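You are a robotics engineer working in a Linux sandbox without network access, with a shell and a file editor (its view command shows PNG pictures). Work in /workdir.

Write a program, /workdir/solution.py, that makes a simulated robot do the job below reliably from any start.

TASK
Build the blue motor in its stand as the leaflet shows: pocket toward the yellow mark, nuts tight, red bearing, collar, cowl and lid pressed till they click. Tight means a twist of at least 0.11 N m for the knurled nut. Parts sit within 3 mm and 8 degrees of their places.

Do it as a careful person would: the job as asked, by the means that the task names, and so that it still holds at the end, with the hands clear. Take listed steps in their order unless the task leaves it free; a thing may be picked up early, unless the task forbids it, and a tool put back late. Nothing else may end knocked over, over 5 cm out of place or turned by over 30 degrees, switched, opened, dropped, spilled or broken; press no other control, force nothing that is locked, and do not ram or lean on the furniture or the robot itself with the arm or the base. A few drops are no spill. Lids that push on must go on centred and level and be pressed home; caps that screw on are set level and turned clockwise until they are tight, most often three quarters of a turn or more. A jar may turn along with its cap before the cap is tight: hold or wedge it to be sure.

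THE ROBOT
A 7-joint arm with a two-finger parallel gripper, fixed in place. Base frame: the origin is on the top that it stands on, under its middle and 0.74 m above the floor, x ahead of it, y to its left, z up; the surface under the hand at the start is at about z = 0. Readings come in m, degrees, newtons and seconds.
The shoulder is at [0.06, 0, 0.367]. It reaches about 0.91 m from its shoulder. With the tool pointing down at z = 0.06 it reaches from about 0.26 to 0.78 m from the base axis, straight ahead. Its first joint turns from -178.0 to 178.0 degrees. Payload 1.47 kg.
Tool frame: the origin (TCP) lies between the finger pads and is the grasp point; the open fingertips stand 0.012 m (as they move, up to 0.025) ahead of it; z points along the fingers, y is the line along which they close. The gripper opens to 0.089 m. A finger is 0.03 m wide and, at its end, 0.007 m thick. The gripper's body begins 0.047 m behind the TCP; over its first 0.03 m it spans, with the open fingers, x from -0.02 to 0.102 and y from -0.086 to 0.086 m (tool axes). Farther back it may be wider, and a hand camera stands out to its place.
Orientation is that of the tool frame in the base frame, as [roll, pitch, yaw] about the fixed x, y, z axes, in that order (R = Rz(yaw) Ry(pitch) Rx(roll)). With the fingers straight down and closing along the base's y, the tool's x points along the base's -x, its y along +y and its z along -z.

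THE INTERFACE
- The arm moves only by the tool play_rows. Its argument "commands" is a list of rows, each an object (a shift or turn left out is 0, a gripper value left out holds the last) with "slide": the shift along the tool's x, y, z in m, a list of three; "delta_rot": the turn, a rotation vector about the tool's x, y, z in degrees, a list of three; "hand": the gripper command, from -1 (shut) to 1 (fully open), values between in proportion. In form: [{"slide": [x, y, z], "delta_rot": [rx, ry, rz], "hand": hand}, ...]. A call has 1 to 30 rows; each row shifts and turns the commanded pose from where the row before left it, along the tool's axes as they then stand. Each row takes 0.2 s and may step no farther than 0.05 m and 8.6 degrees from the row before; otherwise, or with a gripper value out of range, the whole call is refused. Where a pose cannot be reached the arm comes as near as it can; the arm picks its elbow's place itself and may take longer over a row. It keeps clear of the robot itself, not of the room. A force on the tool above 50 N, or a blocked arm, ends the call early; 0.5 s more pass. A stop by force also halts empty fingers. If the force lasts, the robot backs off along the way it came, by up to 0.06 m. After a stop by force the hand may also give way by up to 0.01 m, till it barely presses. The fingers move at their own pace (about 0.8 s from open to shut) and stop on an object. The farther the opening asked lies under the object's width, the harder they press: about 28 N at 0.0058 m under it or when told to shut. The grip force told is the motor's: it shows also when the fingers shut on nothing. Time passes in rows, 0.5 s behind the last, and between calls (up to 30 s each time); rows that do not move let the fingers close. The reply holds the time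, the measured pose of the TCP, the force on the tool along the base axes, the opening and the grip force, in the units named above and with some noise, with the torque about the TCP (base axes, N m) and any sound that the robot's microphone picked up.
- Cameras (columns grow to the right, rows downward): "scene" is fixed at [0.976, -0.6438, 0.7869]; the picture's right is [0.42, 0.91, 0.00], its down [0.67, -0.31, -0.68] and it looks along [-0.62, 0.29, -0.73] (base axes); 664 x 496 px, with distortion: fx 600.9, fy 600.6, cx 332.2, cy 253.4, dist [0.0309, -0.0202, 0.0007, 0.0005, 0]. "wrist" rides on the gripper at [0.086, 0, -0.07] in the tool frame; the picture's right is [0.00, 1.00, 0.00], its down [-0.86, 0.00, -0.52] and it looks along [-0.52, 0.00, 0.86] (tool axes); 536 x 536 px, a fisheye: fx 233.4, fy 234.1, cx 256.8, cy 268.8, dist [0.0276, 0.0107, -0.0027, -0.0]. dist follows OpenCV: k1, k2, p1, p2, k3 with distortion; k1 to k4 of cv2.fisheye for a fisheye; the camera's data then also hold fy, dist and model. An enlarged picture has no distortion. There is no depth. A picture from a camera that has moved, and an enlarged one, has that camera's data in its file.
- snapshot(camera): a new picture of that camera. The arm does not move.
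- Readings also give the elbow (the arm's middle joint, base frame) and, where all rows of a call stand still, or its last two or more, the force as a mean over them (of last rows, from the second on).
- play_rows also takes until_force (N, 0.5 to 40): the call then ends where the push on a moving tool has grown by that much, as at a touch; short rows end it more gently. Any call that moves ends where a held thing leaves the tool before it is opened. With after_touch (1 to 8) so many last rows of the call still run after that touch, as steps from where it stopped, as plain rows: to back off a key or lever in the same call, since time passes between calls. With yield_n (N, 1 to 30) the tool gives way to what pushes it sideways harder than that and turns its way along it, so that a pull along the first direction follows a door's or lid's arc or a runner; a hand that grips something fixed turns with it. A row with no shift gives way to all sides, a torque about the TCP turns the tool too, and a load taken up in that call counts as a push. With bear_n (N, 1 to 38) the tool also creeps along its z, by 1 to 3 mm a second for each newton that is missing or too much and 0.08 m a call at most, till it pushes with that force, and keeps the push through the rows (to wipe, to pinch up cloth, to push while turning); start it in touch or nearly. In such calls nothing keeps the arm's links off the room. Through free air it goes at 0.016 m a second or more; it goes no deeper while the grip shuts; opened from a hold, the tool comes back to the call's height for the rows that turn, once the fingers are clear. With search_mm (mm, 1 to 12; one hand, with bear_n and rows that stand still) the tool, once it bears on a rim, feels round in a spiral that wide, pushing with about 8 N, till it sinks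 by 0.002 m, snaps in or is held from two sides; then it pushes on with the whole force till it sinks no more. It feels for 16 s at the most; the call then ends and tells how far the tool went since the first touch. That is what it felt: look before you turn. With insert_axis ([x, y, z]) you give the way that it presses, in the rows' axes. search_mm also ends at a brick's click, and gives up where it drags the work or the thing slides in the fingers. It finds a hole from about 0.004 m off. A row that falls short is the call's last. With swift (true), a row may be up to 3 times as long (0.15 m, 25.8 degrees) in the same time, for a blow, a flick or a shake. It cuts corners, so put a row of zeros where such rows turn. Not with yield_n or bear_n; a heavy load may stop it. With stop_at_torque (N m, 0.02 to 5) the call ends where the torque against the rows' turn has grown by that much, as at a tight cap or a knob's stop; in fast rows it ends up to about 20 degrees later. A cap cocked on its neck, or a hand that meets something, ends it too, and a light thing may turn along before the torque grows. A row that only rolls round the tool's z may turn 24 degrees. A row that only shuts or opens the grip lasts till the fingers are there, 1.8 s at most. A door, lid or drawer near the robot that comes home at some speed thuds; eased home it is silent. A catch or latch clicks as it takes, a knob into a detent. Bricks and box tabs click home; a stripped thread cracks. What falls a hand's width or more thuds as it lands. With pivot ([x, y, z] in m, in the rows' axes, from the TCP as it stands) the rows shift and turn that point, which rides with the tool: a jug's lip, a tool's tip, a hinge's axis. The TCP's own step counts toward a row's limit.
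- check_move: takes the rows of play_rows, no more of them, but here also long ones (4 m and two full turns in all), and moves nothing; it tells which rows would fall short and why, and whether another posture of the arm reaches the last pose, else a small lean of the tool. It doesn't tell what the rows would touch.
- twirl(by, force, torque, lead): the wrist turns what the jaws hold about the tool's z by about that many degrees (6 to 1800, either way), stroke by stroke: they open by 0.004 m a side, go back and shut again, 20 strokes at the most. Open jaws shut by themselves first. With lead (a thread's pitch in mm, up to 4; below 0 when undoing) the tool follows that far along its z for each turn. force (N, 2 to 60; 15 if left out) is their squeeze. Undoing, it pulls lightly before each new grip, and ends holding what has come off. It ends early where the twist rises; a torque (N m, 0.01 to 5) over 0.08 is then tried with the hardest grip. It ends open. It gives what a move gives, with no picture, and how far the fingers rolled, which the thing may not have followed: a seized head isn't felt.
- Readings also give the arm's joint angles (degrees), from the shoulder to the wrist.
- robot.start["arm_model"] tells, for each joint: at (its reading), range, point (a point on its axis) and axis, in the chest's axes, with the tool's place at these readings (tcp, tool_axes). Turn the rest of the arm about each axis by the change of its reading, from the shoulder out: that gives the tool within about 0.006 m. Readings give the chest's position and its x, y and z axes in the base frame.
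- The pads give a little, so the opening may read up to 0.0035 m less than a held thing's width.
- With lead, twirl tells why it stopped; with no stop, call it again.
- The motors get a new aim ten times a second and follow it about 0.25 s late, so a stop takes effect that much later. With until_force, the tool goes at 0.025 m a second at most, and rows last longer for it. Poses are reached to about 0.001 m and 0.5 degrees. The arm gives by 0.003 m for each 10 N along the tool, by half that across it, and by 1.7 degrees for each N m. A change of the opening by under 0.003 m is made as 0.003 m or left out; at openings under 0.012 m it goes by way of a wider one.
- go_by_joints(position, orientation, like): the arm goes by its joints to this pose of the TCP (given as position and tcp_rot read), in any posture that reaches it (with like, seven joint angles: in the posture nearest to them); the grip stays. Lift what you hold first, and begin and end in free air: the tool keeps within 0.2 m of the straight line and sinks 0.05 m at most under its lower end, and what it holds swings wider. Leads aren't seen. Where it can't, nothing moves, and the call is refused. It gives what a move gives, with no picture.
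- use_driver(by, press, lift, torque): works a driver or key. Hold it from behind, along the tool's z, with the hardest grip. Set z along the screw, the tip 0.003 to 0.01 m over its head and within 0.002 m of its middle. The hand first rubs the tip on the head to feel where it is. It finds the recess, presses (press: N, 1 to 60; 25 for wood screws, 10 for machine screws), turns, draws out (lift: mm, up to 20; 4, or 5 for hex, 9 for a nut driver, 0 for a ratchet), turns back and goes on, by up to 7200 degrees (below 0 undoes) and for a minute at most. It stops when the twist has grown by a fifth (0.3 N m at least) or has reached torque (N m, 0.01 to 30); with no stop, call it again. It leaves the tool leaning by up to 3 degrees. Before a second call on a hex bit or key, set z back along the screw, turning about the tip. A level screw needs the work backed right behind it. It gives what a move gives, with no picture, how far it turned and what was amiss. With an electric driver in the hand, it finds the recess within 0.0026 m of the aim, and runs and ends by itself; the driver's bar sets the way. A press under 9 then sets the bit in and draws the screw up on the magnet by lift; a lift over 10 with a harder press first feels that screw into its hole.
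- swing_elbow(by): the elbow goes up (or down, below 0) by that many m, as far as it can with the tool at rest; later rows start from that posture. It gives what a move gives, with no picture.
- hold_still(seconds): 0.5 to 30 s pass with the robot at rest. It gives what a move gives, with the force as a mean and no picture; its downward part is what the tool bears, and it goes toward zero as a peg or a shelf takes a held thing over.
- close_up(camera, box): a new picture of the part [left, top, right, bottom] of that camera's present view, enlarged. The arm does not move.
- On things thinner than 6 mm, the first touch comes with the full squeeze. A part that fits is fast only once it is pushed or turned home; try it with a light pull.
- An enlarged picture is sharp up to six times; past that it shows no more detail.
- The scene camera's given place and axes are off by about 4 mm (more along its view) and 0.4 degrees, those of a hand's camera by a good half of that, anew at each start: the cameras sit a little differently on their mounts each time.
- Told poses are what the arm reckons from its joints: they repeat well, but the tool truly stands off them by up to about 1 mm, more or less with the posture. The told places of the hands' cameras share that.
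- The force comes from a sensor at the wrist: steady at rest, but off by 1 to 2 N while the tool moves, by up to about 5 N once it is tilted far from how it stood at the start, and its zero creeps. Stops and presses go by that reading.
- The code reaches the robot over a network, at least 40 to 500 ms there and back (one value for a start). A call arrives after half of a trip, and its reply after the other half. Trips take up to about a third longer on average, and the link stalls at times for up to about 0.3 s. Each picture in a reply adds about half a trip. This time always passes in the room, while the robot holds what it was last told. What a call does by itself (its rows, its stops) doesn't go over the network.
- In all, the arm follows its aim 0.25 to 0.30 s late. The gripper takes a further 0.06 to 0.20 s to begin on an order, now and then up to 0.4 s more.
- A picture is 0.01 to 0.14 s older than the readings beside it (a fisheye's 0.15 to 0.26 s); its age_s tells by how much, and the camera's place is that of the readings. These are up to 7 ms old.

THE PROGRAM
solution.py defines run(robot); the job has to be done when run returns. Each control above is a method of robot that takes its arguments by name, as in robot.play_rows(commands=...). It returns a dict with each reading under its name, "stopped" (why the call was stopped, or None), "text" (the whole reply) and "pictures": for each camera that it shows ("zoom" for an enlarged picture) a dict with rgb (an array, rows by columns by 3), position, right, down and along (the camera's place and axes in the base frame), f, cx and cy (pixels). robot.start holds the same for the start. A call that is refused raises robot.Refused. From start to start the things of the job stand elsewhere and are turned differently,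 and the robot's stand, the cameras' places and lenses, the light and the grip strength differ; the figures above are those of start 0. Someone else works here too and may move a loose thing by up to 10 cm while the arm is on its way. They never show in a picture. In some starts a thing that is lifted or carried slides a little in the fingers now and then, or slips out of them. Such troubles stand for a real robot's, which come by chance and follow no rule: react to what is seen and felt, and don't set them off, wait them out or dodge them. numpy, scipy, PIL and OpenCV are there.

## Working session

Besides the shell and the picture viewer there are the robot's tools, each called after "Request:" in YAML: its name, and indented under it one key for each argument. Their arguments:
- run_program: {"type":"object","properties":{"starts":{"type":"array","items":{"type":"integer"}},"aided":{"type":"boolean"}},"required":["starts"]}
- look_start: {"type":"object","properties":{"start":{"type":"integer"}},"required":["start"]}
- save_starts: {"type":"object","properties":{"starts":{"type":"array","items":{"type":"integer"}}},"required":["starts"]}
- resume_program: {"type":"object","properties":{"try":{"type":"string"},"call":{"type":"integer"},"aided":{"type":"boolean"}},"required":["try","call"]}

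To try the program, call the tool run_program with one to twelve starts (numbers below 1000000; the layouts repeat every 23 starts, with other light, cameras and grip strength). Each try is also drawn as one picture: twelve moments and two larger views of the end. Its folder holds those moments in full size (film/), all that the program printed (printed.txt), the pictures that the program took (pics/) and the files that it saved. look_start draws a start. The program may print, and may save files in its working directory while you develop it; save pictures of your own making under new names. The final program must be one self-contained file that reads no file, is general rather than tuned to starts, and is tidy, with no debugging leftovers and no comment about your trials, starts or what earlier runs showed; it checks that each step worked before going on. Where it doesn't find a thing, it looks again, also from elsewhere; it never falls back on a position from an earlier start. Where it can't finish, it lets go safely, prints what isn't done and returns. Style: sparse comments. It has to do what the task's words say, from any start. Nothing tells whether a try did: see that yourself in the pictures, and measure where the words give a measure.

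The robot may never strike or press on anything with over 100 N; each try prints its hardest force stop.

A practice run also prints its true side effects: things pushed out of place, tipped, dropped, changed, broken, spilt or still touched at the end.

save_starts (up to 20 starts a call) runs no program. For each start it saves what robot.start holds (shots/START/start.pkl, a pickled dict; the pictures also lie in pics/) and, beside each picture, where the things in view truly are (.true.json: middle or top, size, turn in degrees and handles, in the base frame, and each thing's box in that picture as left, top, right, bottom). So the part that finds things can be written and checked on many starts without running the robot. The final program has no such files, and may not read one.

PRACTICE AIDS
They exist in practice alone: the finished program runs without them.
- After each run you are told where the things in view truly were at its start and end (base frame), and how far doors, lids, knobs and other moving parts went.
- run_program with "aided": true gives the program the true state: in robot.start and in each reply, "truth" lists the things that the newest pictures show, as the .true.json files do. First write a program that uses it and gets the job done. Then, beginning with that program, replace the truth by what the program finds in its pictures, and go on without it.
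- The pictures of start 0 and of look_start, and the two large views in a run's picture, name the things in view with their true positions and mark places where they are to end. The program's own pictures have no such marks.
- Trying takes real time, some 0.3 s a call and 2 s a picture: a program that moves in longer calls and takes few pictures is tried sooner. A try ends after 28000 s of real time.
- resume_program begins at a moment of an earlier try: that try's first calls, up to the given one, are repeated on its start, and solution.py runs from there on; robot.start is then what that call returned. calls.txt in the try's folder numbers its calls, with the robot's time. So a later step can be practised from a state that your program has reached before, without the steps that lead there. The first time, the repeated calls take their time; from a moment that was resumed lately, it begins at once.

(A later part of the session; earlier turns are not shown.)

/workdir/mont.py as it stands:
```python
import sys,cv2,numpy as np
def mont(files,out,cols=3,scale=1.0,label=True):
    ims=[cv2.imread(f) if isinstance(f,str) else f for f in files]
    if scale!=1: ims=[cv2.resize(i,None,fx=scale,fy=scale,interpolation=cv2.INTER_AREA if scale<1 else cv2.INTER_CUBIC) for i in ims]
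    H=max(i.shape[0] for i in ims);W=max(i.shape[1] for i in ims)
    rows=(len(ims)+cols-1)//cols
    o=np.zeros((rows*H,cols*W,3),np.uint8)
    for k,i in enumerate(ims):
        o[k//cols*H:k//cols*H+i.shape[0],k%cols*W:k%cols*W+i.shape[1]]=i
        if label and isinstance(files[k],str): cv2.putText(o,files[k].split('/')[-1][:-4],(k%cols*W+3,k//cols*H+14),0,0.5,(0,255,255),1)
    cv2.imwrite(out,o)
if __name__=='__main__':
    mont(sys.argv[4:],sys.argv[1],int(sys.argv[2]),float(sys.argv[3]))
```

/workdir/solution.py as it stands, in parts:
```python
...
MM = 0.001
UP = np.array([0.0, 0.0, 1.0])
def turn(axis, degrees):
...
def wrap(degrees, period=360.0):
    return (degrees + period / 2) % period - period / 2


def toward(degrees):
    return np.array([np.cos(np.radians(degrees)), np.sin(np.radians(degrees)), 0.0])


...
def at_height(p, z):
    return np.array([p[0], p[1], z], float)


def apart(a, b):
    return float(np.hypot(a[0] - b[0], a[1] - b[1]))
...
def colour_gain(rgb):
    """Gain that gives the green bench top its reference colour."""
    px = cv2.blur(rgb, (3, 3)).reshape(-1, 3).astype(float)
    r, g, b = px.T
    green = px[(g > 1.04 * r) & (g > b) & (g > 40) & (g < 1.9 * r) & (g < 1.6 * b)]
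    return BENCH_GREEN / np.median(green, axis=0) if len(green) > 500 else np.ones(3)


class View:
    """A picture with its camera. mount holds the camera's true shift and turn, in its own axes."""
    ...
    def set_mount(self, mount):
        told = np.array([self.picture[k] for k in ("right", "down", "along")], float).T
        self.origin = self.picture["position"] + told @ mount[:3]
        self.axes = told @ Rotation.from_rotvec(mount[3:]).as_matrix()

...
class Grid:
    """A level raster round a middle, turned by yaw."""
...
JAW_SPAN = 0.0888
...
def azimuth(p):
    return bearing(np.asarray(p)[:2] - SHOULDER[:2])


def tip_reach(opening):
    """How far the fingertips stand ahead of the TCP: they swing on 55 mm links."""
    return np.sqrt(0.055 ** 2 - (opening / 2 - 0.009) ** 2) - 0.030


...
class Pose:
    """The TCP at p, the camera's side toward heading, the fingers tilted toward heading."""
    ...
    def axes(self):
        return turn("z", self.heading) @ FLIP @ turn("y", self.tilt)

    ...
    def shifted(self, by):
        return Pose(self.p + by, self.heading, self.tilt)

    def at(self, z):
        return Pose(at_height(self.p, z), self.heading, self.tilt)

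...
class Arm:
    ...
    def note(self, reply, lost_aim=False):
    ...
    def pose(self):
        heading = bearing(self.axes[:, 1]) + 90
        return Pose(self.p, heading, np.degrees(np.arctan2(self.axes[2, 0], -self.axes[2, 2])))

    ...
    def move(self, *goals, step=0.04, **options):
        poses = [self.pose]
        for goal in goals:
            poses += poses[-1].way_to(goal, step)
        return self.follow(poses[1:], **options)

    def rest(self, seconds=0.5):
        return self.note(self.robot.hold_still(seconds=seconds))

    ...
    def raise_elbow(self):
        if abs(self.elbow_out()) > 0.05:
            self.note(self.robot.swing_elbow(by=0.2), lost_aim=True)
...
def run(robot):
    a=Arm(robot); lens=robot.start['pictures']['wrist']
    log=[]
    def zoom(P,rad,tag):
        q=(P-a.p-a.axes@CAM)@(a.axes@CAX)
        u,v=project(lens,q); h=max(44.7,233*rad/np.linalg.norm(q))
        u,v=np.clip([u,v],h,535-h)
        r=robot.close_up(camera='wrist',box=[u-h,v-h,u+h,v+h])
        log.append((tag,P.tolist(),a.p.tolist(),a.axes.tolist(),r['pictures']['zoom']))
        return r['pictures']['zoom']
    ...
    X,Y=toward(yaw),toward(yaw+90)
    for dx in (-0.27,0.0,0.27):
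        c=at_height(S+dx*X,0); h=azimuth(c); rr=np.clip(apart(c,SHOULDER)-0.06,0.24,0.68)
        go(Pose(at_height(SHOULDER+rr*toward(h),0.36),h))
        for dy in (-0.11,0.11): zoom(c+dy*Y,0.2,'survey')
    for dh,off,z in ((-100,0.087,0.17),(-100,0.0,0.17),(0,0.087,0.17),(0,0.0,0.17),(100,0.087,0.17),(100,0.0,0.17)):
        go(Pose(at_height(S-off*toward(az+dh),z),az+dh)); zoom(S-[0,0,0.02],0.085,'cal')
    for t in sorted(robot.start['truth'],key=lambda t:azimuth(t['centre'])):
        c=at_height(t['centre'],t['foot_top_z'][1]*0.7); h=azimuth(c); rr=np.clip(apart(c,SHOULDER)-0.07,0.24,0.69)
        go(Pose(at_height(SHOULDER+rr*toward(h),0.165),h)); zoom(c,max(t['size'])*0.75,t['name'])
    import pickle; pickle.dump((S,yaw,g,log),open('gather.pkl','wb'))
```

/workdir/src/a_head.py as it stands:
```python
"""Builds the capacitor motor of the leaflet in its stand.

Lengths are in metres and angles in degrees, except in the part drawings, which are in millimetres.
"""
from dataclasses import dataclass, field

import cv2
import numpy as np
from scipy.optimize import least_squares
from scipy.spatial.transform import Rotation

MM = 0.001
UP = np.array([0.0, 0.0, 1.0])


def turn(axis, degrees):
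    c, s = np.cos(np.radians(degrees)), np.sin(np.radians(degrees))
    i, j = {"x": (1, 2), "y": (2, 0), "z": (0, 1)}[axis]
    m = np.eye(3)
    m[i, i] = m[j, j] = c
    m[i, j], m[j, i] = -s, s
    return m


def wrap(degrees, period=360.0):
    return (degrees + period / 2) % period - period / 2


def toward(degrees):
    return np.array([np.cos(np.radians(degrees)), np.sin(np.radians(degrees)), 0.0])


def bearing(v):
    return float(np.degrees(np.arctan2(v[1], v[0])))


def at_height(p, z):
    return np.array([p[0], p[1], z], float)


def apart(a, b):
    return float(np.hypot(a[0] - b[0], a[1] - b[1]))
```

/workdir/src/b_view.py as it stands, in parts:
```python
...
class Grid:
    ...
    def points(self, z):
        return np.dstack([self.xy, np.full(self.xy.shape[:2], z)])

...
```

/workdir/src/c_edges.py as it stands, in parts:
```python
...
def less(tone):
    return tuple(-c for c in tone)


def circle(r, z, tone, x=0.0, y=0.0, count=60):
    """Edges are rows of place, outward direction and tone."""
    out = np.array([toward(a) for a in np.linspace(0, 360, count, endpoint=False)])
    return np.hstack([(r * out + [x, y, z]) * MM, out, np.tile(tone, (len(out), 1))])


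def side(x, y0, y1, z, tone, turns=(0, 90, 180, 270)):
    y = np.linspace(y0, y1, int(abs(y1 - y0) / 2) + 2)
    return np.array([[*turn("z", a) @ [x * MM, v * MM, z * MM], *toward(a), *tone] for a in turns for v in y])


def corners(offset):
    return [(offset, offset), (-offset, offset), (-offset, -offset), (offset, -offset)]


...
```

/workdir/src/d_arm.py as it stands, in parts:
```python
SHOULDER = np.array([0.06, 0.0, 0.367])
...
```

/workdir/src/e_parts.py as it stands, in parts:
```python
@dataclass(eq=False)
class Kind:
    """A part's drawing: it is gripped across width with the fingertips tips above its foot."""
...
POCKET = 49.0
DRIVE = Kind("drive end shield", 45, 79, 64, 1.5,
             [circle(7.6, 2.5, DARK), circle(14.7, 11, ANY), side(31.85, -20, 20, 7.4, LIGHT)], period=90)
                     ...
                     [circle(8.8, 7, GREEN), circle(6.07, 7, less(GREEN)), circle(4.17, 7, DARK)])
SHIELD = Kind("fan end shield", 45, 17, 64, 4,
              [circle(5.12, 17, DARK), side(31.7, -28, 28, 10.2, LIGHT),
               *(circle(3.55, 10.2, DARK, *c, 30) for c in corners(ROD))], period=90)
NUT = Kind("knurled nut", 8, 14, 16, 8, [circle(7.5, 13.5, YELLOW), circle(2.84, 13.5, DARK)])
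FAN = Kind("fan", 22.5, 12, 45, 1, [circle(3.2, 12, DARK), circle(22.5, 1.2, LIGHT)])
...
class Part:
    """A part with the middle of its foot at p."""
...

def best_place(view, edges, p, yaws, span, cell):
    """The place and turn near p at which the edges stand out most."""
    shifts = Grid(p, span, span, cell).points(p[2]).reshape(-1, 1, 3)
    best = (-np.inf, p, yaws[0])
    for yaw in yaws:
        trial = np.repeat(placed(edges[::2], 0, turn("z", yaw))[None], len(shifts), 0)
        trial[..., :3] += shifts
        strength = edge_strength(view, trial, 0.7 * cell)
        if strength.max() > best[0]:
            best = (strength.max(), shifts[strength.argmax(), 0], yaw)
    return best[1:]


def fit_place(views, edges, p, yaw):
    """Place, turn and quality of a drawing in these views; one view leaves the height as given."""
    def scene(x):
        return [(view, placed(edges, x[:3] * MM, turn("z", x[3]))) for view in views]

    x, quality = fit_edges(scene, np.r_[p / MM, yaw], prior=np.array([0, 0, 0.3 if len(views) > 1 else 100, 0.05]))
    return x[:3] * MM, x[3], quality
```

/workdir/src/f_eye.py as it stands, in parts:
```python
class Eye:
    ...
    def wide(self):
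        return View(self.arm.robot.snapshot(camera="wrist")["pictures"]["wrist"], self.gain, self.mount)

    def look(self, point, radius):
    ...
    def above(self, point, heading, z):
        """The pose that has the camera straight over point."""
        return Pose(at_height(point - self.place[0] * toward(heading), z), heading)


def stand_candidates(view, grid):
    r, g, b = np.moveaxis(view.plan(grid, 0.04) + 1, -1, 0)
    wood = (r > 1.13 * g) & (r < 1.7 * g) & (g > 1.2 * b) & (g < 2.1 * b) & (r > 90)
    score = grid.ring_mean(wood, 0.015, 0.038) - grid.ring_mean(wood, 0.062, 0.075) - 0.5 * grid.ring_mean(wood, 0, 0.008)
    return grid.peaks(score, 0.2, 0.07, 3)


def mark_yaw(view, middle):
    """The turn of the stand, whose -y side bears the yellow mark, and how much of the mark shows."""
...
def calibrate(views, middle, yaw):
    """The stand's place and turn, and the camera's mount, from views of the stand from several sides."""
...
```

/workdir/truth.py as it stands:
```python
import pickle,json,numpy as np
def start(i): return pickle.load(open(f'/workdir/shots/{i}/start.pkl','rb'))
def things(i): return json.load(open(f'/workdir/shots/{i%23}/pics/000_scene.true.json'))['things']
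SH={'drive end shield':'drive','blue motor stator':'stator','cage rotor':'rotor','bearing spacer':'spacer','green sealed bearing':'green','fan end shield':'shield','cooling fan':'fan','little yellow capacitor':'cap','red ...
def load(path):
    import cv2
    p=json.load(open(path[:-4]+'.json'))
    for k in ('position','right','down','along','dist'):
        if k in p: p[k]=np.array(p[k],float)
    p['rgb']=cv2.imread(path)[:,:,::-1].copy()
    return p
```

```bash
cd /workdir && cat > exp1.py <<'EOF'
import pickle,os,time
np.set_printoptions(precision=1,suppress=True,linewidth=200)
TR={'drive end shield':DRIVE,'blue motor stator':STATOR,'cage rotor':ROTOR,'bearing spacer':SPACER,'green sealed bearing':GREEN_BEARING,'fan end shield':SHIELD,'cooling fan':FAN,'little yellow capacitor':CAPACITOR,'red sealed bearing':RED_BEARING,'knurled nut':NUT,'fan collar':COLLAR,'blue fan cowl':COWL,'pocket lid':LID}
class Proxy:
    def __init__(s,r): s.r=r; s.n=0; s.start=r.start; s.Refused=r.Refused; s.last=None
    def __getattr__(s,k):
        f=getattr(s.r,k)
        def g(**a):
            s.n+=1; s.last=f(**a); return s.last
        return g
def extra(r):
    return ' | '.join(l for l in r['text'].split('\n') if not l.startswith(('time','position','tcp_rot','ft_force','moment','grip_','joint','elbow','chest','truth')))[:400]
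class X:
    def say(s,tag):
        a=s.arm; r=a.reply
        print(f'[{s.R.n}] {tag}: rel',(a.p-s.S)@turn('z',s.yaw)*1000,'w %.1f'%(a.opening*1000),'F',np.array(r['ft_force']),extra(r))
    def go(s,*ps):
        if not s.arm.move(*ps): s.say('STOPPED')
        s.arm.raise_elbow()
    def rows(s,n,**k):
        return s.arm.note(s.R.play_rows(commands=[{}]*n if 0 else [{'slide':[0,0,0]}]*n,**k),lost_aim=True)
    def grip(s,w):
        s.arm.note(s.R.play_rows(commands=[{'hand':max(-1,min(1,2*w/JAW_SPAN-1))}]))
    def setup(s):
        a,e=s.arm,s.eye
        G=Grid([0.45,0],0.5,0.75,0.002)
        S=at_height(max([c for p in s.R.start['pictures'].values() for c in stand_candidates(View(p,colour_gain(p['rgb'])),G)],key=lambda c:c[0])[1],0)
        az=azimuth(S); a.raise_elbow()
        top=e.above(S,az,0.36)
        s.go(a.pose.at(0.36),Pose(top.p,az+np.clip(a.pose.roll,-120,120)),top); a.rest()
        e.gain=colour_gain(e.wide().picture['rgb'])
        v=e.look(at_height(S,0.04),0.13)
        S=at_height(stand_candidates(v,Grid(S,0.09,0.09,0.001))[0][1],0)
        yaw,_=mark_yaw(v,S)
        V=[]
        for dh,off in ((-100,1),(-100,0),(0,0),(0,1),(100,1),(100,0)):
            s.go(Pose(at_height(S-0.087*off*toward(az+dh),0.17),az+dh)); a.rest(); V.append(e.look(at_height(S,0.02),0.08))
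        s.S,s.yaw,e.mount,q=calibrate(V,S,yaw); print(s.S*1000,s.yaw,q)
        s.h0=az+wrap(s.yaw-az,90)
        p=s.S+0.026*toward(s.yaw)
        s.go(Pose(at_height(p,0.17),s.h0)); s.grip(0)
        s.go(Pose(at_height(p,0.075),s.h0)); s.rows(10,bear_n=3); s.say('touch'); s.rows(5,bear_n=3); s.say('touch3'); s.rows(5,bear_n=10); s.say('touch10')
        s.go(a.pose.at(0.2))
    def pick(s,k,heading=None):
        a,e=s.arm,s.eye
        part=[p for p in s.parts if p.kind is k][0]; s.parts.remove(part)
        az=azimuth(part.p)
        s.go(a.pose.at(0.2),e.above(part.p,az,0.2),e.above(part.p,az,max(0.15,k.height+0.06))); a.rest()
        v=e.look(at_height(part.p,k.height*0.5),k.radius*1.3+(0.03 if k is STATOR else 0))
        p,yaw,q=fit_place([v],k.edges,*best_place(v,k.edges,part.p,[part.yaw],4*MM,0.5*MM))
        h=az+wrap(yaw-az,90) if k.period else az
        s.go(Pose(at_height(p,max(0.15,k.height+0.06)),h)); s.grip(k.width+0.014)
        v2=e.look(at_height(part.p,k.height*0.5),k.radius*1.3+(0.03 if k is STATOR else 0))
        p2,yaw2,q2=fit_place([v,v2],k.edges,p,yaw)
        print(k.name,'seen',(p-part.p)*1000,'%.1f %.2f'%(yaw-part.yaw,q),(p2-part.p)*1000,'%.1f %.2f'%(yaw2-part.yaw,q2))
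        g=Pose(at_height(p,k.tips+tip_reach(k.width)),h)
        s.go(g.shifted(0.015*UP)); a.move(g,step=0.005); s.grip(0); a.rest()
        s.held=(k,(p-a.p)@a.axes*[1,0,1],yaw-a.pose.heading); s.say('gripped'); print('held',s.held[1]*1000)
        e.look(at_height(p,k.height*0.7),k.radius*1.3)
        s.go(a.pose.at(0.16+a.p[2]))
    def over(s,x,y,z,h):
        ax=Pose(0,h).axes
        return Pose(s.S+turn('z',s.yaw)@np.array([x,y,z])*MM-ax@s.held[1],h)
    def foot(s,tag):
        a=s.arm; print('   foot',(a.p+a.axes@s.held[1]-s.S)@turn('z',s.yaw)*1000,end=' '); s.say(tag)
    def put(s,x,y,z,h,force=8,n=20):
        a,e=s.arm,s.eye; k=s.held[0]
        s.go(s.over(x,y,160,h),s.over(x,y,z+12,h)); a.rest()
        e.look(a.p+a.axes@s.held[1]+k.height*0.5*UP,max(0.03,k.radius*1.3))
        a.move(s.over(x,y,z,h),step=0.005); s.foot('above')
        s.rows(n,bear_n=force,yield_n=3); s.foot('borne')
    def let_go(s):
        a=s.arm
        s.grip(s.held[0].width+0.010); s.go(a.pose.at(0.2))
    def check(s,name):
        a,e=s.arm,s.eye
        s.go(a.pose.at(0.2),e.above(s.S,s.h0,0.2)); a.rest(); e.look(at_height(s.S,0.08),0.065)
        for t in s.R.last['truth']:
            if apart(t['centre'],s.S)<0.07: print('   truth',t['name'],(np.array(t['centre'])-s.S)@turn('z',s.yaw)*1000,t['foot_top_z'],t['tilt'],t['yaw']) if TR.get(t['name']) is name else 0
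    def press(s,z,w,force,x=0,y=0,h=None):
        a=s.arm; h=s.h0 if h is None else h
        P=s.S+turn('z',s.yaw)@np.array([x,y,0])*MM
        s.go(Pose(at_height(P,0.2),h)); s.grip(w)
        s.go(Pose(at_height(P,z*MM+tip_reach(w)+0.004),h))
        for f in force: s.rows(10,bear_n=f); s.say('press %d'%f)
        s.go(a.pose.at(0.2))
    def sq(s):
        return s.h0+wrap(s.yaw-s.held[2]-s.h0,90)
    def drive(s): s.pick(DRIVE); s.put(0,0,50,s.sq()); s.let_go(); s.check(DRIVE)
    def red(s): s.pick(RED_BEARING); s.put(0,0,53,s.h0); s.let_go(); s.check(RED_BEARING); s.press(55,0,(5,15,25,35)); s.check(RED_BEARING)
    def stator(s):
        s.pick(STATOR); h=s.yaw-s.held[2]; print('stator roll',wrap(h-azimuth(s.S))); s.put(0,0,55,h); s.let_go(); s.check(STATOR)
    def rotor(s): s.pick(ROTOR); s.put(0,0,54,s.h0,n=30); s.let_go(); s.check(ROTOR)
    def spacer(s): s.pick(SPACER); s.put(0,0,143,s.h0,force=5,n=30); s.let_go(); s.check(SPACER)
    def green(s): s.pick(GREEN_BEARING); s.put(0,0,143,s.h0,force=5,n=30); s.let_go(); s.check(GREEN_BEARING)
    def shield(s): s.pick(SHIELD); s.put(0,0,143,s.sq(),n=30); s.let_go(); s.check(SHIELD)
STEPS='setup drive red stator rotor spacer green shield'.split()
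RESUME=None
def run(robot):
    s=X(); R=Proxy(robot); first=0
    if RESUME:
        s.__dict__.update(pickle.load(open(RESUME,'rb'))); first=s.i; R.n=s.n
        s.parts=[Part(KINDS[k],p,y) for k,p,y in s.parts]
        s.arm=Arm(R); s.arm.aim=s.aim; s.eye=Eye.__new__(Eye); s.eye.__dict__.update(s.eyed); s.eye.arm=s.arm
    else:
        s.arm=Arm(R); s.eye=Eye(s.arm)
        s.parts=[Part(TR[t['name']],at_height(t['centre'],0)+(0.0163*toward(t['yaw']+90) if 'stator' in t['name'] else 0),t['yaw']) for t in robot.start['truth'] if t['name'] in TR]
    s.R=R
    for i in range(first,len(STEPS)):
        getattr(s,STEPS[i])()
        d={k:getattr(s,k) for k in ('S','yaw','h0')}
        d.update(i=i+1,n=R.n,aim=s.arm.aim,parts=[(KINDS.index(p.kind),p.p,p.yaw) for p in s.parts],eyed={k:v for k,v in s.eye.__dict__.items() if k!='arm'})
        pickle.dump(d,open(f'after_{STEPS[i]}_{R.n}.pkl','wb'))
EOF
cat src/[a-f]_*.py exp1.py > solution.py
```

```text
(no output)
```

Request:
run_program:
  starts: [16]
  aided: true

```text
start 16: the program ran to its end; ended at 329 s after 223 calls; force stops 0; side effects: none; picture: runs/012_start16/film.png
truly, at the start (base frame, m): drive end shield middle [0.272, -0.028, 0.04], turned -84.0 degrees; blue motor stator middle [0.118, -0.222, 0.025], turned -173.0 degrees; cage rotor middle [0.592, 0.019, 0.064], turned -143.0 degrees; bearing spacer middle [0.376, -0.14, 0.004], turned -94.0 degrees; green sealed bearing middle [0.509, 0.035, 0.004], turned 16.0 degrees; fan end shield middle [0.584, -0.224, 0.009], turned -65.0 degrees; cooling fan middle [0.385, -0.014, 0.006], turned 167.0 degrees; little yellow capacitor middle [0.527, -0.063, 0.022], turned 73.0 degrees; red sealed bearing middle [0.322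, -0.177, 0.004], turned 131.0 degrees; knurled nut middle [0.299, -0.228, 0.007], turned -62.0 degrees; knurled nut middle [0.324, -0.284, 0.007], turned -35.0 degrees; knurled nut middle [0.479, -0.252, 0.007], turned -70.0 degrees; knurled nut middle [0.658, -0.179, 0.007], turned 84.0 degrees; fan collar middle [0.375, -0.196, 0.004], turned 49.0 degrees; blue fan cowl middle [0.7, -0.253, 0.018], turned -134.0 degrees; pocket lid middle [0.202, -0.189, 0.009], turned 86.0 degrees
truly, at the end (base frame, m): drive end shield middle [0.272, -0.028, 0.04], turned -85.0 degrees; blue motor stator middle [0.452, -0.143, 0.065], turned -3.0 degrees; cage rotor middle [0.452, -0.127, 0.07], turned -146.0 degrees; bearing spacer middle [0.376, -0.139, 0.004], turned -94.0 degrees; green sealed bearing middle [0.437, -0.12, 0.09], turned -6.0 degrees; fan end shield middle [0.451, -0.126, 0.125], turned 10.0 degrees; cooling fan middle [0.385, -0.014, 0.006], turned 167.0 degrees; little yellow capacitor middle [0.527, -0.063, 0.022], turned 73.0 degrees; knurled nut middle [0.299, -0.228, 0.007], turned -62.0 degrees; knurled nut middle [0.324, -0.284, 0.007], turned -35.0 degrees; knurled nut middle [0.479, -0.252, 0.007], turned -70.0 degrees; knurled nut middle [0.658, -0.179, 0.007], turned 84.0 degrees; fan collar middle [0.375, -0.196, 0.004], turned 49.0 degrees; blue fan cowl middle [0.7, -0.253, 0.018], turned -134.0 degrees; pocket lid middle [0.202, -0.189, 0.009], turned 86.0 degrees; rotor rest middle [0.61, -0.065, 0.024], turned 0.0 degrees
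 sealed bearing [ 0.4 -0.3 44. ] [0.04, 0.048] 1 167.0
stator seen [ 0.6  1.5 -0. ] 1.1 0.49 [ 0.2  1.4 -1.9] 1.1 0.38
[107] gripped: rel [-329.3 -112.5   54.1] w 62.0 F [ 0.4 -0.5 -0.2] mean force: [0.42, 0.28, 0.37]
held [ 0.1 -0.  54.1]
stator roll 107.61459142662534
   foot [-0.6  0.1 55.1] [115] above: rel [ -0.6  -0.  109.2] w 62.0 F [ 0.2 -0.1 -5.1] 
   foot [-0.4  0.  39.8] [116] borne: rel [-0.5 -0.  93.9] w 62.0 F [ 0.6 -0.6  1.7] mean force: [-0.71, -0.06, 0.94]
   truth blue motor stator [ -1.6 -15.3  65. ] [0.04, 0.09] 0 -1.0
rotor seen [-1.5  1.7  0. ] -0.0 0.87 [-1.3  1.9  0.5] 0.0 0.70
[134] gripped: rel [141.3 144.3 112.5] w 7.6 F [ 0.4 -0.8  0.1] mean force: [0.32, -0.78, 0.06]
held [ -0.6  -0.  112.5]
   foot [ 1.  -0.3 52.8] [141] above: rel [  1.6  -0.4 165.3] w 7.6 F [ 0.2 -0.1 -2.1] 
   foot [ 2.1 -0.6  6. ] [142] borne: rel [  2.5  -0.7 118.5] w 7.6 F [-1.7  1.3  6.9] mean force: [-0.67, 0.59, 2.01]
   truth cage rotor [ 2.4 -0.3 70. ] [0.006, 0.134] 1 -145.0
spacer seen [-1.2  1.8  0. ] -0.0 1.00 [-1.2  1.8 -1.7] 0.2 1.00
[158] gripped: rel [-74.3 -15.1  31. ] w 0.0 F [-1.   0.   9.7] mean force: [-1.09, 0.06, 9.71]
held [-0.9 -0.  31. ]
[160] STOPPED: rel [-74.8 -15.2  96. ] w 0.0 F [ 0.1 -0.1 -0.1] stopped in row 3: the held thing left the tool; the commanded pose is now the measured one
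   foot [  0.3   0.5 142.8] [164] above: rel [  1.1   0.5 173.8] w 0.0 F [ 0.3 -0.3 -0.1] 
   foot [  1.5  -0.1 127.2] [165] borne: rel [  2.2  -0.  158.2] w 0.0 F [ 0.  -0.3  5. ] mean force: [-0.04, -0.29, 3.84]
green bearing seen [-0.6  1.1 -0. ] 8.9 0.97 [-0.6  1.  -1.4] 3.4 0.93
[183] gripped: rel [ 59.4 159.3  27. ] w 21.6 F [ 0.3 -0.3 -0.1] mean force: [0.31, -0.38, -0.14]
held [-0.3 -0.  27. ]
   foot [ -0.7  -0.1 142.5] [189] above: rel [ -0.4  -0.2 169.5] w 21.6 F [ 0.2 -0.4 -0.1] 
   foot [ -0.3  -0.4 134.1] [190] borne: rel [ -0.1  -0.4 161.1] w 21.6 F [ 0.1 -0.2  4.6] mean force: [0.18, -0.17, 4.01]
   truth green sealed bearing [-12.6   3.7  90. ] [0.084, 0.095] 10 -6.0
fan end shield seen [-0.2  1.1 -0. ] 0.2 1.00 [-0.2  1.1 -0.6] 0.2 0.99
[209] gripped: rel [133.8 -99.5  24. ] w 64.0 F [ 0.  -0.2 -0.1] mean force: [0.17, -0.28, -0.15]
held [-0. -0. 24.]
   foot [  0.4  -0.5 142.5] [216] above: rel [  0.3  -0.5 166.5] w 64.0 F [ 0.4 -0.3 -1.4] 
   foot [  1.9  -1.4 124.8] [217] borne: rel [  1.7  -1.2 148.8] w 64.0 F [ 0.6 -0.5  6.4] mean force: [0.14, -0.32, 5.26]
   truth fan end shield [  1.4  -2.3 125. ] [0.091, 0.159] 59 10.0
```

```bash
cd /workdir && head -32 runs/012_start16/printed.txt; ls runs/012_start16 runs/012_start16/pics | head -60 | tr '\n' ' '
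```

```text
[ 449.6 -123.7    0. ] 0.0832195452278856 0.8333333333333334
[26] touch: rel [25.2  0.  64.6] w 0.0 F [-2.7  0.3  4.5] mean force: [-0.49, -0.05, 0.97]
[27] touch3: rel [25.9 -0.5 64.7] w 0.0 F [ 0.3 -1.1  2.1] mean force: [-1.35, -0.13, 2.75]
[28] touch10: rel [25.9 -0.4 64.6] w 0.0 F [-3.3  0.4 10.4] mean force: [-2.84, 0.14, 9.78]
drive end shield seen [-0.6  1.2 -0. ] -0.1 1.00 [-0.6  1.2 -0. ] -0.2 0.97
[42] gripped: rel [-176.1   95.7   31.9] w 53.6 F [-4.9 -2.  47.9] mean force: [-1.62, -0.59, 36.93]
held [-2.3 -0.  31.9]
[44] STOPPED: rel [-175.2   95.4   87.5] w 0.0 F [-0.2 -0.1 -0.2] stopped in row 2: the held thing left the tool; the commanded pose is now the measured one
   foot [ 0.   0.8 50. ] [50] above: rel [ 2.3  0.8 81.9] w 0.0 F [ 0.  -0.3 -0.2] 
   foot [-0.6  0.7 32.3] [51] borne: rel [ 1.7  0.8 64.2] w 0.0 F [-0.7  0.8  7.7] mean force: [-1.02, 0.55, 5.91]
red bearing seen [-0.6  1.9  0. ] 0.0 1.00 [-0.6  1.8 -1.3] 0.2 0.93
[68] gripped: rel [-128.5  -51.3   28.5] w 25.6 F [ 0.1 -0.3  0.2] mean force: [0.09, -0.3, 0.22]
held [ 0.1 -0.  28.5]
   foot [-0.4  0.4 53.1] [76] above: rel [-0.3  0.4 81.6] w 25.6 F [ 0.1 -0.2 -0.5] 
   foot [-0.3  0.  39.8] [77] borne: rel [-0.3 -0.  68.3] w 25.6 F [-1.8 -0.2  7.7] mean force: [-1.71, -0.21, 6.23]
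   truth red sealed bearing [ 0.4 -0.3 44. ] [0.04, 0.048] 1 167.0
[88] press 5: rel [ 0.1 -0.5 72.1] w 0.0 F [-1.1 -1.   4.5] mean force: [-0.76, -0.57, 2.78]
[89] press 15: rel [ 0.1 -0.5 72.1] w 0.0 F [-5.4  0.6 15.1] mean force: [-5.24, 0.53, 14.72]
[90] press 25: rel [ 0.1 -0.5 72.1] w 0.0 F [-8.4  1.7 23.1] mean force: [-8.99, 1.87, 24.36]
[91] press 35: rel [ 0.1 -0.5 72.1] w 0.0 F [-12.5   2.9  33.8] mean force: [-12.92, 3.1, 34.5]
   truth red sealed bearing [ 0.4 -0.3 44. ] [0.04, 0.048] 1 167.0
stator seen [ 0.6  1.5 -0. ] 1.1 0.49 [ 0.2  1.4 -1.9] 1.1 0.38
[107] gripped: rel [-329.3 -112.5   54.1] w 62.0 F [ 0.4 -0.5 -0.2] mean force: [0.42, 0.28, 0.37]
held [ 0.1 -0.  54.1]
stator roll 107.61459142662534
   foot [-0.6  0.1 55.1] [115] above: rel [ -0.6  -0.  109.2] w 62.0 F [ 0.2 -0.1 -5.1] 
   foot [-0.4  0.  39.8] [116] borne: rel [-0.5 -0.  93.9] w 62.0 F [ 0.6 -0.6  1.7] mean force: [-0.71, -0.06, 0.94]
   truth blue motor stator [ -1.6 -15.3  65. ] [0.04, 0.09] 0 -1.0
rotor seen [-1.5  1.7  0. ] -0.0 0.87 [-1.3  1.9  0.5] 0.0 0.70
[134] gripped: rel [141.3 144.3 112.5] w 7.6 F [ 0.4 -0.8  0.1] mean force: [0.32, -0.78, 0.06]
held [ -0.6  -0.  112.5]
   foot [ 1.  -0.3 52.8] [141] above: rel [  1.6  -0.4 165.3] w 7.6 F [ 0.2 -0.1 -2.1] 
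runs/012_start16: after_drive_57.pkl after_green_196.pkl after_red_95.pkl after_rotor_147.pkl after_setup_29.pkl after_shield_223.pkl after_spacer_171.pkl after_stator_122.pkl calls.txt film film.png pics printed.txt solution.py  runs/012_start16/pics: 000_scene.json 000_scene.png 000_wrist.json 000_wrist.png 004_wrist.json 004_wrist.png 005_zoom.json 005_zoom.png 009_zoom.json 009_zoom.png 012_zoom.json 012_zoom.png 016_zoom.json 016_zoom.png 019_zoom.json 019_zoom.png 023_zoom.json 023_zoom.png 026_zoom.json 026_zoom.png 040_zoom.json 040_zoom.png 045_zoom.json 045_zoom.png 052_zoom.json 052_zoom.png 060_zoom.json 060_zoom.png 070_zoom.json 070_zoom.png 075_zoom.json 075_zoom.png 078_zoom.json 078_zoom.png 084_zoom.json 084_zoom.png 092_zoom.json 092_zoom.png 102_zoom.json 102_zoom.png 116_zoom.json 116_zoom.png 121_zoom.json 
```

```bash
cd /workdir && sed -n 28,50p runs/012_start16/calls.txt | cut -c1-220; sed -n 150,162p runs/012_start16/calls.txt | cut -c1-220; cd runs/012_start16/pics; ls *zoom.png | tr '\n' ' '; python3 ../../../mont.py ../../../v/a.png 4 0.6 040_zoom.png 045_zoom.png 052_zoom.png $(ls *zoom.png | sed -n '27,31p')
```

```text
28 43.0 s play_rows
29 44.5 s play_rows
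30 48.2 s play_rows
31 49.2 s swing_elbow
32 50.4 s hold_still
33 50.5 s close_up
34 52.0 s play_rows
35 53.5 s swing_elbow
36 55.4 s play_rows
37 55.6 s close_up
38 57.2 s play_rows
39 59.0 s swing_elbow
40 60.5 s play_rows
41 62.5 s play_rows
42 63.7 s hold_still
43 63.9 s close_up
44 66.0 s play_rows
45 67.4 s swing_elbow
46 70.1 s play_rows
47 71.3 s swing_elbow
48 72.5 s hold_still
49 72.7 s close_up
50 74.1 s play_rows
150 226.8 s hold_still
151 226.9 s close_up
152 228.3 s play_rows
153 229.6 s play_rows
154 229.8 s close_up
155 231.2 s play_rows
156 232.8 s play_rows
157 234.3 s play_rows
158 235.5 s hold_still
159 235.6 s close_up
160 236.8 s play_rows
161 238.7 s play_rows
162 239.8 s hold_still
005_zoom.png 009_zoom.png 012_zoom.png 016_zoom.png 019_zoom.png 023_zoom.png 026_zoom.png 040_zoom.png 045_zoom.png 052_zoom.png 060_zoom.png 070_zoom.png 075_zoom.png 078_zoom.png 084_zoom.png 092_zoom.png 102_zoom.png 116_zoom.png 121_zoom.png 125_zoom.png 131_zoom.png 138_zoom.png 148_zoom.png 153_zoom.png 157_zoom.png 162_zoom.png 168_zoom.png 176_zoom.png 180_zoom.png 184_zoom.png 189_zoom.png 193_zoom.png 203_zoom.png 206_zoom.png 210_zoom.png 217_zoom.png 221_zoom.png 230_zoom.png 234_zoom.png 239_zoom.png 245_zoom.png 250_zoom.png 259_zoom.png 
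```

View /workdir/v/a.png

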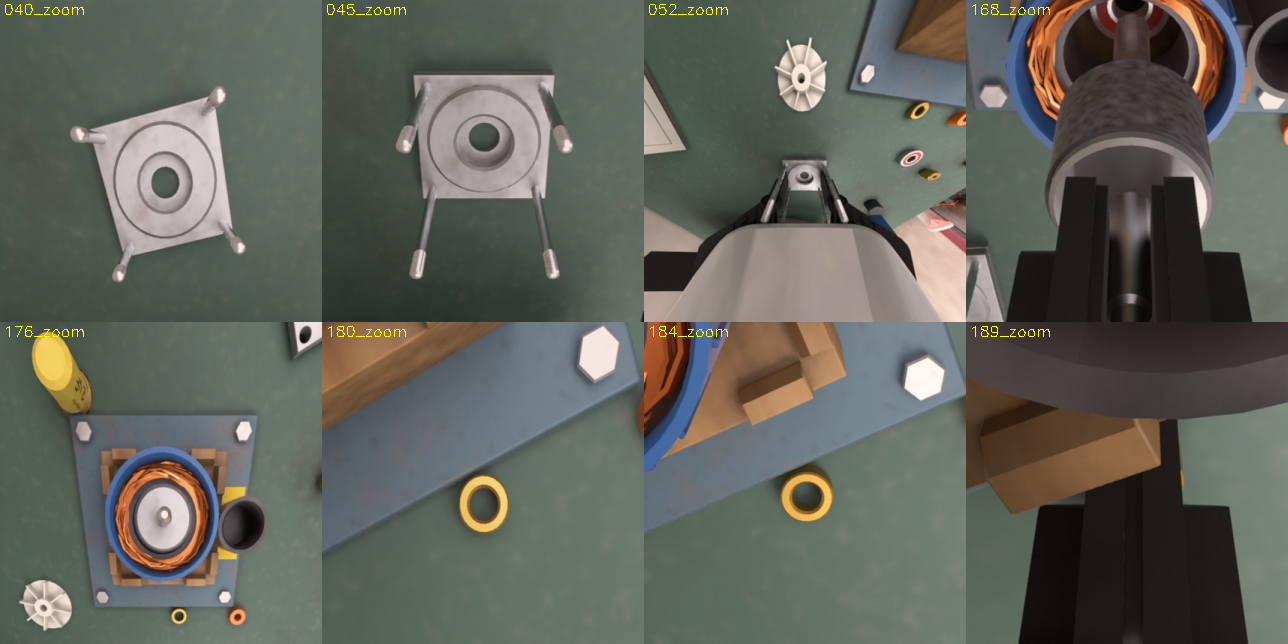

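```bash
cd /workdir && cat > t6.py <<'EOF'
from dev import *
TR=dict(zip('drive red stator rotor spacer green shield nut fan collar cowl cap lid'.split(),KINDS))
def parts_of(i):
    return [Part(TR[SH[t['name']]],at_height(t['centre'],0)+(0.0163*toward(t['yaw']+90) if 'stator' in t['name'] else 0),t['yaw']) for t in things(i) if t['name'] in SH]
def stand_of(i):
    s=start(i); G=Grid([0.45,0],0.5,0.75,0.002)
    best=max([(c[0],c[1],p) for p in s['pictures'].values() for c in stand_candidates(View(p,colour_gain(p['rgb'])),G)],key=lambda c:c[0])
    S=at_height(best[1],0); v=View(best[2],colour_gain(best[2]['rgb']))
    yaw=max((mark_yaw(View(p,colour_gain(p['rgb'])),S) for p in s['pictures'].values()),key=lambda c:c[1])[0]
    return S,round(yaw/45)*45
if __name__=='__main__':
    L={}
    for i in range(23):
        S,yaw=stand_of(i); P=parts_of(i); L[i]=(S,yaw)
        q=np.array([(p.p-S)@turn('z',yaw) for p in P])*1000
        near=[(p.kind.name,(p.p[:2]*1000).round(),p.yaw) for p in P if apart(p.p,SHOULDER)<0.2]
        print(i,len(P),(S[:2]*1000).round(),yaw,'base',(-S@turn('z',yaw)*1000)[:2].round(),'x',q[:,0].min().round(),q[:,0].max().round(),'y',q[:,1].min().round(),q[:,1].max().round(),near,[t['name'] for t in things(i) if t['name'] not in SH])
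    pickle.dump(L,open('layouts.pkl','wb'))
EOF
python3 t6.py
```

```text
0 16 [ 394. -226.] 0 base [-394.  226.] x -270.0 314.0 y -198.0 170.0 [('stator', array([ 124., -171.]), -27.0)] []
1 16 [446. 274.] 45 base [-509.  122.] x -226.0 281.0 y -165.0 189.0 [] []
2 16 [546. 124.] 0 base [-546. -124.] x -275.0 329.0 y -184.0 138.0 [] []
3 16 [ 152. -410.] -45 base [-397.  182.] x -205.0 417.0 y -177.0 190.0 [('stator', array([  77., -195.]), 123.0)] []
4 16 [368. 334.] 45 base [-496.   24.] x -193.0 395.0 y -190.0 199.0 [] []
5 16 [ 440. -210.] 0 base [-440.  210.] x -364.0 399.0 y -217.0 135.0 [] []
6 16 [368. 192.] 45 base [-396.  124.] x -235.0 397.0 y -177.0 121.0 [('stator', array([167.,  65.]), 42.0), ('red bearing', array([257.,   2.]), 58.0), ('knurled nut', array([230.,  94.]), 23.0)] []
7 16 [ 444. -128.] 0 base [-444.  128.] x -205.0 408.0 y -192.0 156.0 [] []
8 16 [454. 328.] 45 base [-553.   89.] x -326.0 261.0 y -187.0 193.0 [] []
9 16 [ 500. -126.] 0 base [-500.  126.] x -291.0 325.0 y -182.0 186.0 [] []
10 16 [ 338. -300.] -45 base [-451.  -27.] x -134.0 387.0 y -168.0 124.0 [] []
11 16 [542.  24.] 0 base [-542.  -24.] x -310.0 353.0 y -160.0 135.0 [] []
12 16 [302. 476.] 45 base [-550. -123.] x -221.0 251.0 y -209.0 162.0 [] []
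13 16 [ 450. -174.] 0 base [-450.  174.] x -292.0 297.0 y -183.0 150.0 [('red bearing', array([219., -38.]), -41.0)] []
14 16 [ 442. -128.] -90 base [-128. -442.] x -139.0 193.0 y -341.0 383.0 [('stator', array([ 101., -194.]), 146.0), ('capacitor', array([192., -15.]), 172.0)] []
15 16 [ 454. -226.] 0 base [-454.  226.] x -374.0 349.0 y -201.0 173.0 [] []
16 16 [ 454. -130.] 0 base [-454.  130.] x -334.0 246.0 y -154.0 165.0 [] []
17 16 [300. 330.] 45 base [-445.  -21.] x -194.0 409.0 y -180.0 180.0 [] []
18 16 [234. 408.] 45 base [-454. -123.] x -256.0 301.0 y -192.0 160.0 [] []
19 16 [512. 336.] 45 base [-600.  124.] x -281.0 273.0 y -197.0 165.0 [] []
20 16 [496. -28.] -90 base [ -28. -496.] x -202.0 191.0 y -293.0 356.0 [('stator', array([203., -22.]), -1.0)] []
21 16 [ 328. -372.] -45 base [-495.   31.] x -230.0 315.0 y -166.0 153.0 [] []
22 16 [368. 336.] 45 base [-498.   23.] x -288.0 327.0 y -154.0 105.0 [('red bearing', array([191., 105.]), -72.0)] []
```

```bash
cd /workdir && python3 - <<'EOF'
s=open('src/e_parts.py').read()
a=s.index('@dataclass(eq=False)\nclass Kind'); b=s.index('def best_place')
new='''def post(radius, top, x=0.0, y=0.0, half=0.0):
    """Solids are rows of x, y, yaw, half sides, corner radius and top."""
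    return np.array([x * MM, y * MM, 0, half * MM, half * MM, radius * MM, top * MM])


def placed_solids(solids, p, yaw):
    solids = np.array(solids)
    solids[:, :2] = solids[:, :2] @ turn("z", yaw)[:2, :2].T + p[:2]
    return solids + [0, 0, yaw, 0, 0, 0, p[2]]


@dataclass(eq=False)
class Kind:
    """A part's drawing. It is gripped across width, with the fingertips tips above its foot.

    Where it matters, the hand's heading is the part's turn plus across, give or take whole periods.
    """
    name: str
    radius: float
    height: float
    width: float
    tips: float
    edges: list
    solids: list = None
    period: float = 0.0
    across: float = 0.0

    def __post_init__(self):
        self.solids = self.solids or [post(self.radius, self.height)]
        self.radius, self.height, self.width, self.tips = np.array([self.radius, self.height, self.width, self.tips]) * MM
        self.edges = np.vstack(self.edges)


ROD = 26.5
POCKET = 49.0
DRIVE = Kind("drive end shield", 45, 79, 80, 58,
             [circle(7.6, 2.5, DARK), circle(14.7, 11, ANY), side(31.85, -20, 20, 7.4, LIGHT)],
             [post(0, 11, half=32), *(post(5, 79, *c) for c in corners(ROD))], period=90, across=45)
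RED_BEARING = Kind("red bearing", 13, 8, 26, 3.5,
                   [circle(10.63, 8, RED), circle(7.14, 8, less(RED)), circle(5.22, 8, DARK)])
STATOR = Kind("stator", 63, 50, 62, 33,
              [circle(30.2, 50, BLUE), circle(17, 42, DARK), circle(12, 30, DARK, y=-POCKET)],
              [post(31, 50), post(14.5, 30, y=-POCKET)], period=90)
ROTOR = Kind("rotor", 16.5, 128, 8, 88, [circle(15, 77, LIGHT)], [post(16.5, 77), post(5, 128)])
SPACER = Kind("spacer", 7.5, 7, 15, 3, [circle(7, 7, YELLOW), circle(4.8, 7, DARK)])
GREEN_BEARING = Kind("green bearing", 11, 7, 22, 2,
                     [circle(8.8, 7, GREEN), circle(6.07, 7, less(GREEN)), circle(4.17, 7, DARK)])
SHIELD = Kind("fan end shield", 45, 17, 64, 4,
              [circle(5.12, 17, DARK), side(31.7, -28, 28, 10.2, LIGHT),
               *(circle(3.55, 10.2, DARK, *c, 30) for c in corners(ROD))],
              [post(0, 10.5, half=32), post(26, 13), post(13, 17)], period=90)
NUT = Kind("knurled nut", 8, 14, 16, 8, [circle(7.5, 13.5, YELLOW), circle(2.84, 13.5, DARK)])
FAN = Kind("fan", 22.5, 12, 45, 1, [circle(3.2, 12, DARK), circle(22.5, 1.2, LIGHT)])
COLLAR = Kind("collar", 7.5, 8, 15, 2, [circle(7.3, 8, WARM), circle(3.2, 8, DARK)])
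COWL = Kind("cowl", 28.5, 36, 57, 20, [circle(6.3, 36, LIGHT), circle(25.5, 36, LIGHT)])
CAPACITOR = Kind("capacitor", 13, 44, 22, 32, [circle(8, 44, LIGHT), circle(11, 41, YELLOW)])
LID = Kind("lid", 15, 18, 30, 7, [circle(14.2, 18, LIGHT)])
KINDS = (DRIVE, RED_BEARING, STATOR, ROTOR, SPACER, GREEN_BEARING, SHIELD, NUT, FAN, COLLAR, COWL, CAPACITOR, LID)
REST = Kind("rotor rest", 54, 48, 0, 0, [side(27.5, -22, 22, 48, WARM)], [post(0, 8, half=39), post(0, 49, half=29)], period=90)

STAND_EDGES = np.vstack([circle(12, 40, DARK), side(39.85, -14, 14, 40, WARM), side(65.7, -45, 45, 5.2, BLUE),
                         *(circle(5, 10, LIGHT, *c, 24) for c in corners(56))])
STAND_SOLIDS = [post(0, 6, half=66), post(0, 49, half=40), *(post(6, 11, *c) for c in corners(56))]
ROBOT_SOLIDS = np.array([[0, 0.047, 0, 0.137, 0.173, 0, 0.1], [*SHOULDER[:2], 0, 0, 0, 0.065, 0.42]])


@dataclass(eq=False)
class Part:
    """A part with the middle of its foot at p."""
    kind: Kind
    p: np.ndarray
    yaw: float = 0.0

    @property
    def solids(self):
        return placed_solids(self.kind.solids, self.p, self.yaw)


'''
open('src/e_parts.py','w').write(s[:a]+new+s[b:])
EOF
cat > src/g_grasp.py <<'EOF'
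TRAVEL = 0.19
MAX_ROLL = 125
LEAFLET_SLOPE = 1.54


@cache
def hand_points(width, opening):
    """Points of the hand in the tool frame, with the room that the fingers sweep as they shut."""
    tip, inner, outer = tip_reach(width) / MM, width / 2 / MM, opening / 2 / MM
    boxes = [(-15.5, 15.5, inner, outer + 7, tip - 12, tip, 3.5), (-15.5, 15.5, inner, outer + 7, tip - 42, tip - 12, 7),
             (-8, 8, outer, outer + 13, tip - 40, tip - 9, 6), (-15, 15, outer, outer + 19, tip - 55, tip - 38, 8),
             (-10, 10, outer, outer + 33, -45, -30, 8), (-10, 10, 0, min(outer + 54, 89), -85, -42, 10),
             (-24, 34, 0, 54, -70, -45, 8), (-39, 39, 0, 54, -140, -70, 18), (-60, -33, 0, 19, -122, -83, 10),
             (34, 76, 0, 25, -80, -57, 12), (74, 114, 0, 18, -104, -66, 10)]
    half = np.vstack([np.stack(np.meshgrid(*(np.linspace(a, b, int((b - a) / step) + 2) for a, b in zip(box[::2], box[1::2]))),
                               -1).reshape(-1, 3) for *box, step in boxes])
    return np.vstack([half, half * [1, -1, 1]]) * MM


def wrist(pose):
    """The end of the tool's axis and the sixth joint, which sits beside it on the shoulder's side."""
    z = pose.axes[:, 2]
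    end = pose.p - 0.247 * z
    out = toward(azimuth(pose.p)) if apart(end, SHOULDER) < 0.4 else end - SHOULDER
    out = out - (out @ z) * z
    return end, end - 0.076 * out / np.linalg.norm(out)


def reachable(pose):
    joint = wrist(pose)[1]
    return abs(pose.roll) <= MAX_ROLL and np.linalg.norm(joint - SHOULDER) < 0.637 and apart(joint, SHOULDER) > 0.14 \
        and (joint - SHOULDER) @ toward(azimuth(pose.p)) > 0.1


@dataclass
class Room:
    """What stands on the bench: upright solids, and the leaflet, which rises behind a line."""
    solids: np.ndarray
    leaflet: np.ndarray
    back: np.ndarray

    def distance(self, points):
        s = self.solids
        reach = np.hypot(s[:, 3], s[:, 4]) + s[:, 5] + 0.07
        s = s[((s[:, :2] + reach[:, None] > points[:, :2].min(0)) & (s[:, :2] - reach[:, None] < points[:, :2].max(0))).all(1)]
        dx, dy = points[:, None, 0] - s[:, 0], points[:, None, 1] - s[:, 1]
        cos, sin = np.cos(np.radians(s[:, 2])), np.sin(np.radians(s[:, 2]))
        aside = np.hypot(np.maximum(np.abs(dx * cos + dy * sin) - s[:, 3], 0), np.maximum(np.abs(dy * cos - dx * sin) - s[:, 4], 0))
        gap = np.hypot(np.maximum(aside - s[:, 5], 0), np.maximum(points[:, None, 2] - s[:, 6], 0)).min(1, initial=0.07)
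        before = (points[:, 2] - LEAFLET_SLOPE * (points - self.leaflet) @ self.back) / np.hypot(1, LEAFLET_SLOPE)
        return np.minimum(gap, before)

    def clearance(self, pose, width, opening):
        hand = hand_points(width, opening) @ pose.axes.T + pose.p
        if hand[:, 2].min() < 0:
            return 0.0
        end, joint = wrist(pose)
        links = np.vstack([np.linspace(pose.p - 0.16 * pose.axes[:, 2], end, 5), np.linspace(joint, 0.6 * joint + 0.4 * SHOULDER, 8)])
        links = links[np.linalg.norm(links - SHOULDER, axis=1) > 0.3]
        return min(self.distance(hand).min(), self.distance(links).min(initial=1, where=links[:, 2] < 0.25) - 0.055)


@dataclass
class Grasp:
    pose: Pose
    width: float
    opening: float
    plain: bool


def grasp_pose(p, width, tips, heading, tilt, offset):
    """The pose that has the axis at p cross the pads offset from their middle, 4 mm behind their ends."""
    axes = Pose(p, heading, tilt).axes
    tip = tip_reach(width)
    crossing = axes @ [offset, 0, tip - 4 * MM]
    lowest = min((axes @ [x, 0, tip])[2] for x in (-15.5 * MM, 15.5 * MM))
    return Pose(at_height(p - crossing, p[2] + tips - lowest), heading, tilt)


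def grasp_choices(part, plain):
    """Costs and figures of the ways to grip a part. A plain grasp is upright and centred, fit for assembly."""
    kind, az = part.kind, azimuth(part.p)
    if kind.period and (plain or kind is not STATOR):
        headings = [part.yaw + kind.across + k * kind.period for k in range(int(360 / kind.period))]
    else:
        headings = [az + k for k in range(-120, 121, 10)]
    holds = [(0, kind.width, kind.tips, heading) for heading in headings]
    leans = [(0, 0.0)]
    if not plain:
        low = kind.height < 0.02
        tips = 1 * MM if low and kind is not SHIELD else kind.tips - (0 if kind is STATOR else 4 * MM) * (not low)
        holds = [(0, kind.width, tips, heading) for heading in headings]
        if kind is SHIELD:
            holds += [(4, 0.026, 0.0135, az + k) for k in range(-120, 121, 10)]
        leans += [(0, offset * MM) for offset in (-10, -5, 5, 10) if kind.width < 0.035 and low]
        leans += [(tilt, -np.sign(tilt) * min(abs(tilt) / 2, 11 if low else 5) * MM) for tilt in (-30, -22, -15, -8, 10, 20, 30, 38, 45, 52)]
    return sorted((cost + abs(wrap(heading - az)) / 60 + abs(tilt) / 10 + abs(offset) / 0.004 + (gap < 0.01),
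                   width, tips, heading, tilt, offset, min(width + gap, JAW_SPAN))
                  for cost, width, tips, heading in holds for tilt, offset in leans for gap in (0.013, 0.007))


def plan_grasp(part, room, plain, suits=lambda heading: True, margin=1.5 * MM):
    best, best_cost = None, np.inf
    for cost, width, tips, heading, tilt, offset, opening in grasp_choices(part, plain):
        if cost > best_cost:
            break
        pose = grasp_pose(part.p, width, tips, heading, tilt, offset)
        if suits(heading) and reachable(pose) and reachable(pose.shifted(0.16 * UP)):
            clearance = room.clearance(pose, width, opening)
            cost += max(0.0, 8 * MM - clearance) / MM
            if clearance >= margin and cost < best_cost:
                best, best_cost = Grasp(pose, width, opening, plain), cost
    return best
EOF
sed -i 's/^from dataclasses import dataclass, field/from dataclasses import dataclass\nfrom functools import cache/' src/a_head.py
cat > t7.py <<'EOF'
from t6 import *
import time
L=pickle.load(open('layouts.pkl','rb')); L[14]=(L[14][0],0); L[20]=(L[20][0],0)
Z={DRIVE:40,RED_BEARING:43,STATOR:47,ROTOR:12,SPACER:89,GREEN_BEARING:96,SHIELD:94,FAN:115,COLLAR:127,COWL:104}
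for i in range(23):
    S,yaw=L[i]; P=parts_of(i); t=time.time()
    rest=Part(REST,S+turn('z',yaw)@[0.16,0.065,0],yaw)
    def room(ps): return Room(np.vstack([ROBOT_SOLIDS,placed_solids(STAND_SOLIDS,S,yaw),rest.solids]+[p.solids for p in ps]),S+0.205*toward(yaw+90),toward(yaw+90))
    order=sorted(P,key=lambda p:KINDS.index(p.kind)); out=[]
    for k,p in enumerate(order):
        built=[Part(q.kind,at_height(S,Z[q.kind]*MM),yaw) for q in order[:k] if q.kind in Z]
        r=room(built+order[k+1:])
        g=plan_grasp(p,r,True)
        if g is None:
            s=f'{p.kind.name[:7]} r{apart(p.p,SHOULDER):.2f}'
            for r in (room([q for q in P if q is not p]),r):
                g=plan_grasp(p,r,False)
                s+=' NONE' if g is None else f' t{g.pose.tilt} h{g.pose.roll:.0f} c{r.clearance(g.pose,g.width,g.opening)*1000:.0f}'+('hub' if g.width!=p.kind.width else '')
            out.append(s)
    print(i,'; '.join(out),'%.0fs'%(time.time()-t))
EOF
python3 t7.py
```

```text
Traceback (most recent call last):
  File "/workdir/t7.py", line 13, in <module>
    g=plan_grasp(p,r,True)
  File "/workdir/src/g_grasp.py", line 109, in plan_grasp
    clearance = room.clearance(pose, width, opening)
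  File "/workdir/src/g_grasp.py", line 60, in clearance
    return min(self.distance(hand).min(), self.distance(links).min(initial=1, where=links[:, 2] < 0.25) - 0.055)
                                          ~~~~~~~~~~~~~^^^^^^^
  File "/workdir/src/g_grasp.py", line 45, in distance
    s = s[((s[:, :2] + reach[:, None] > points[:, :2].min(0)) & (s[:, :2] - reach[:, None] < points[:, :2].max(0))).all(1)]
                                        ~~~~~~~~~~~~~~~~~^^^
ValueError: zero-size array to reduction operation minimum which has no identity
```

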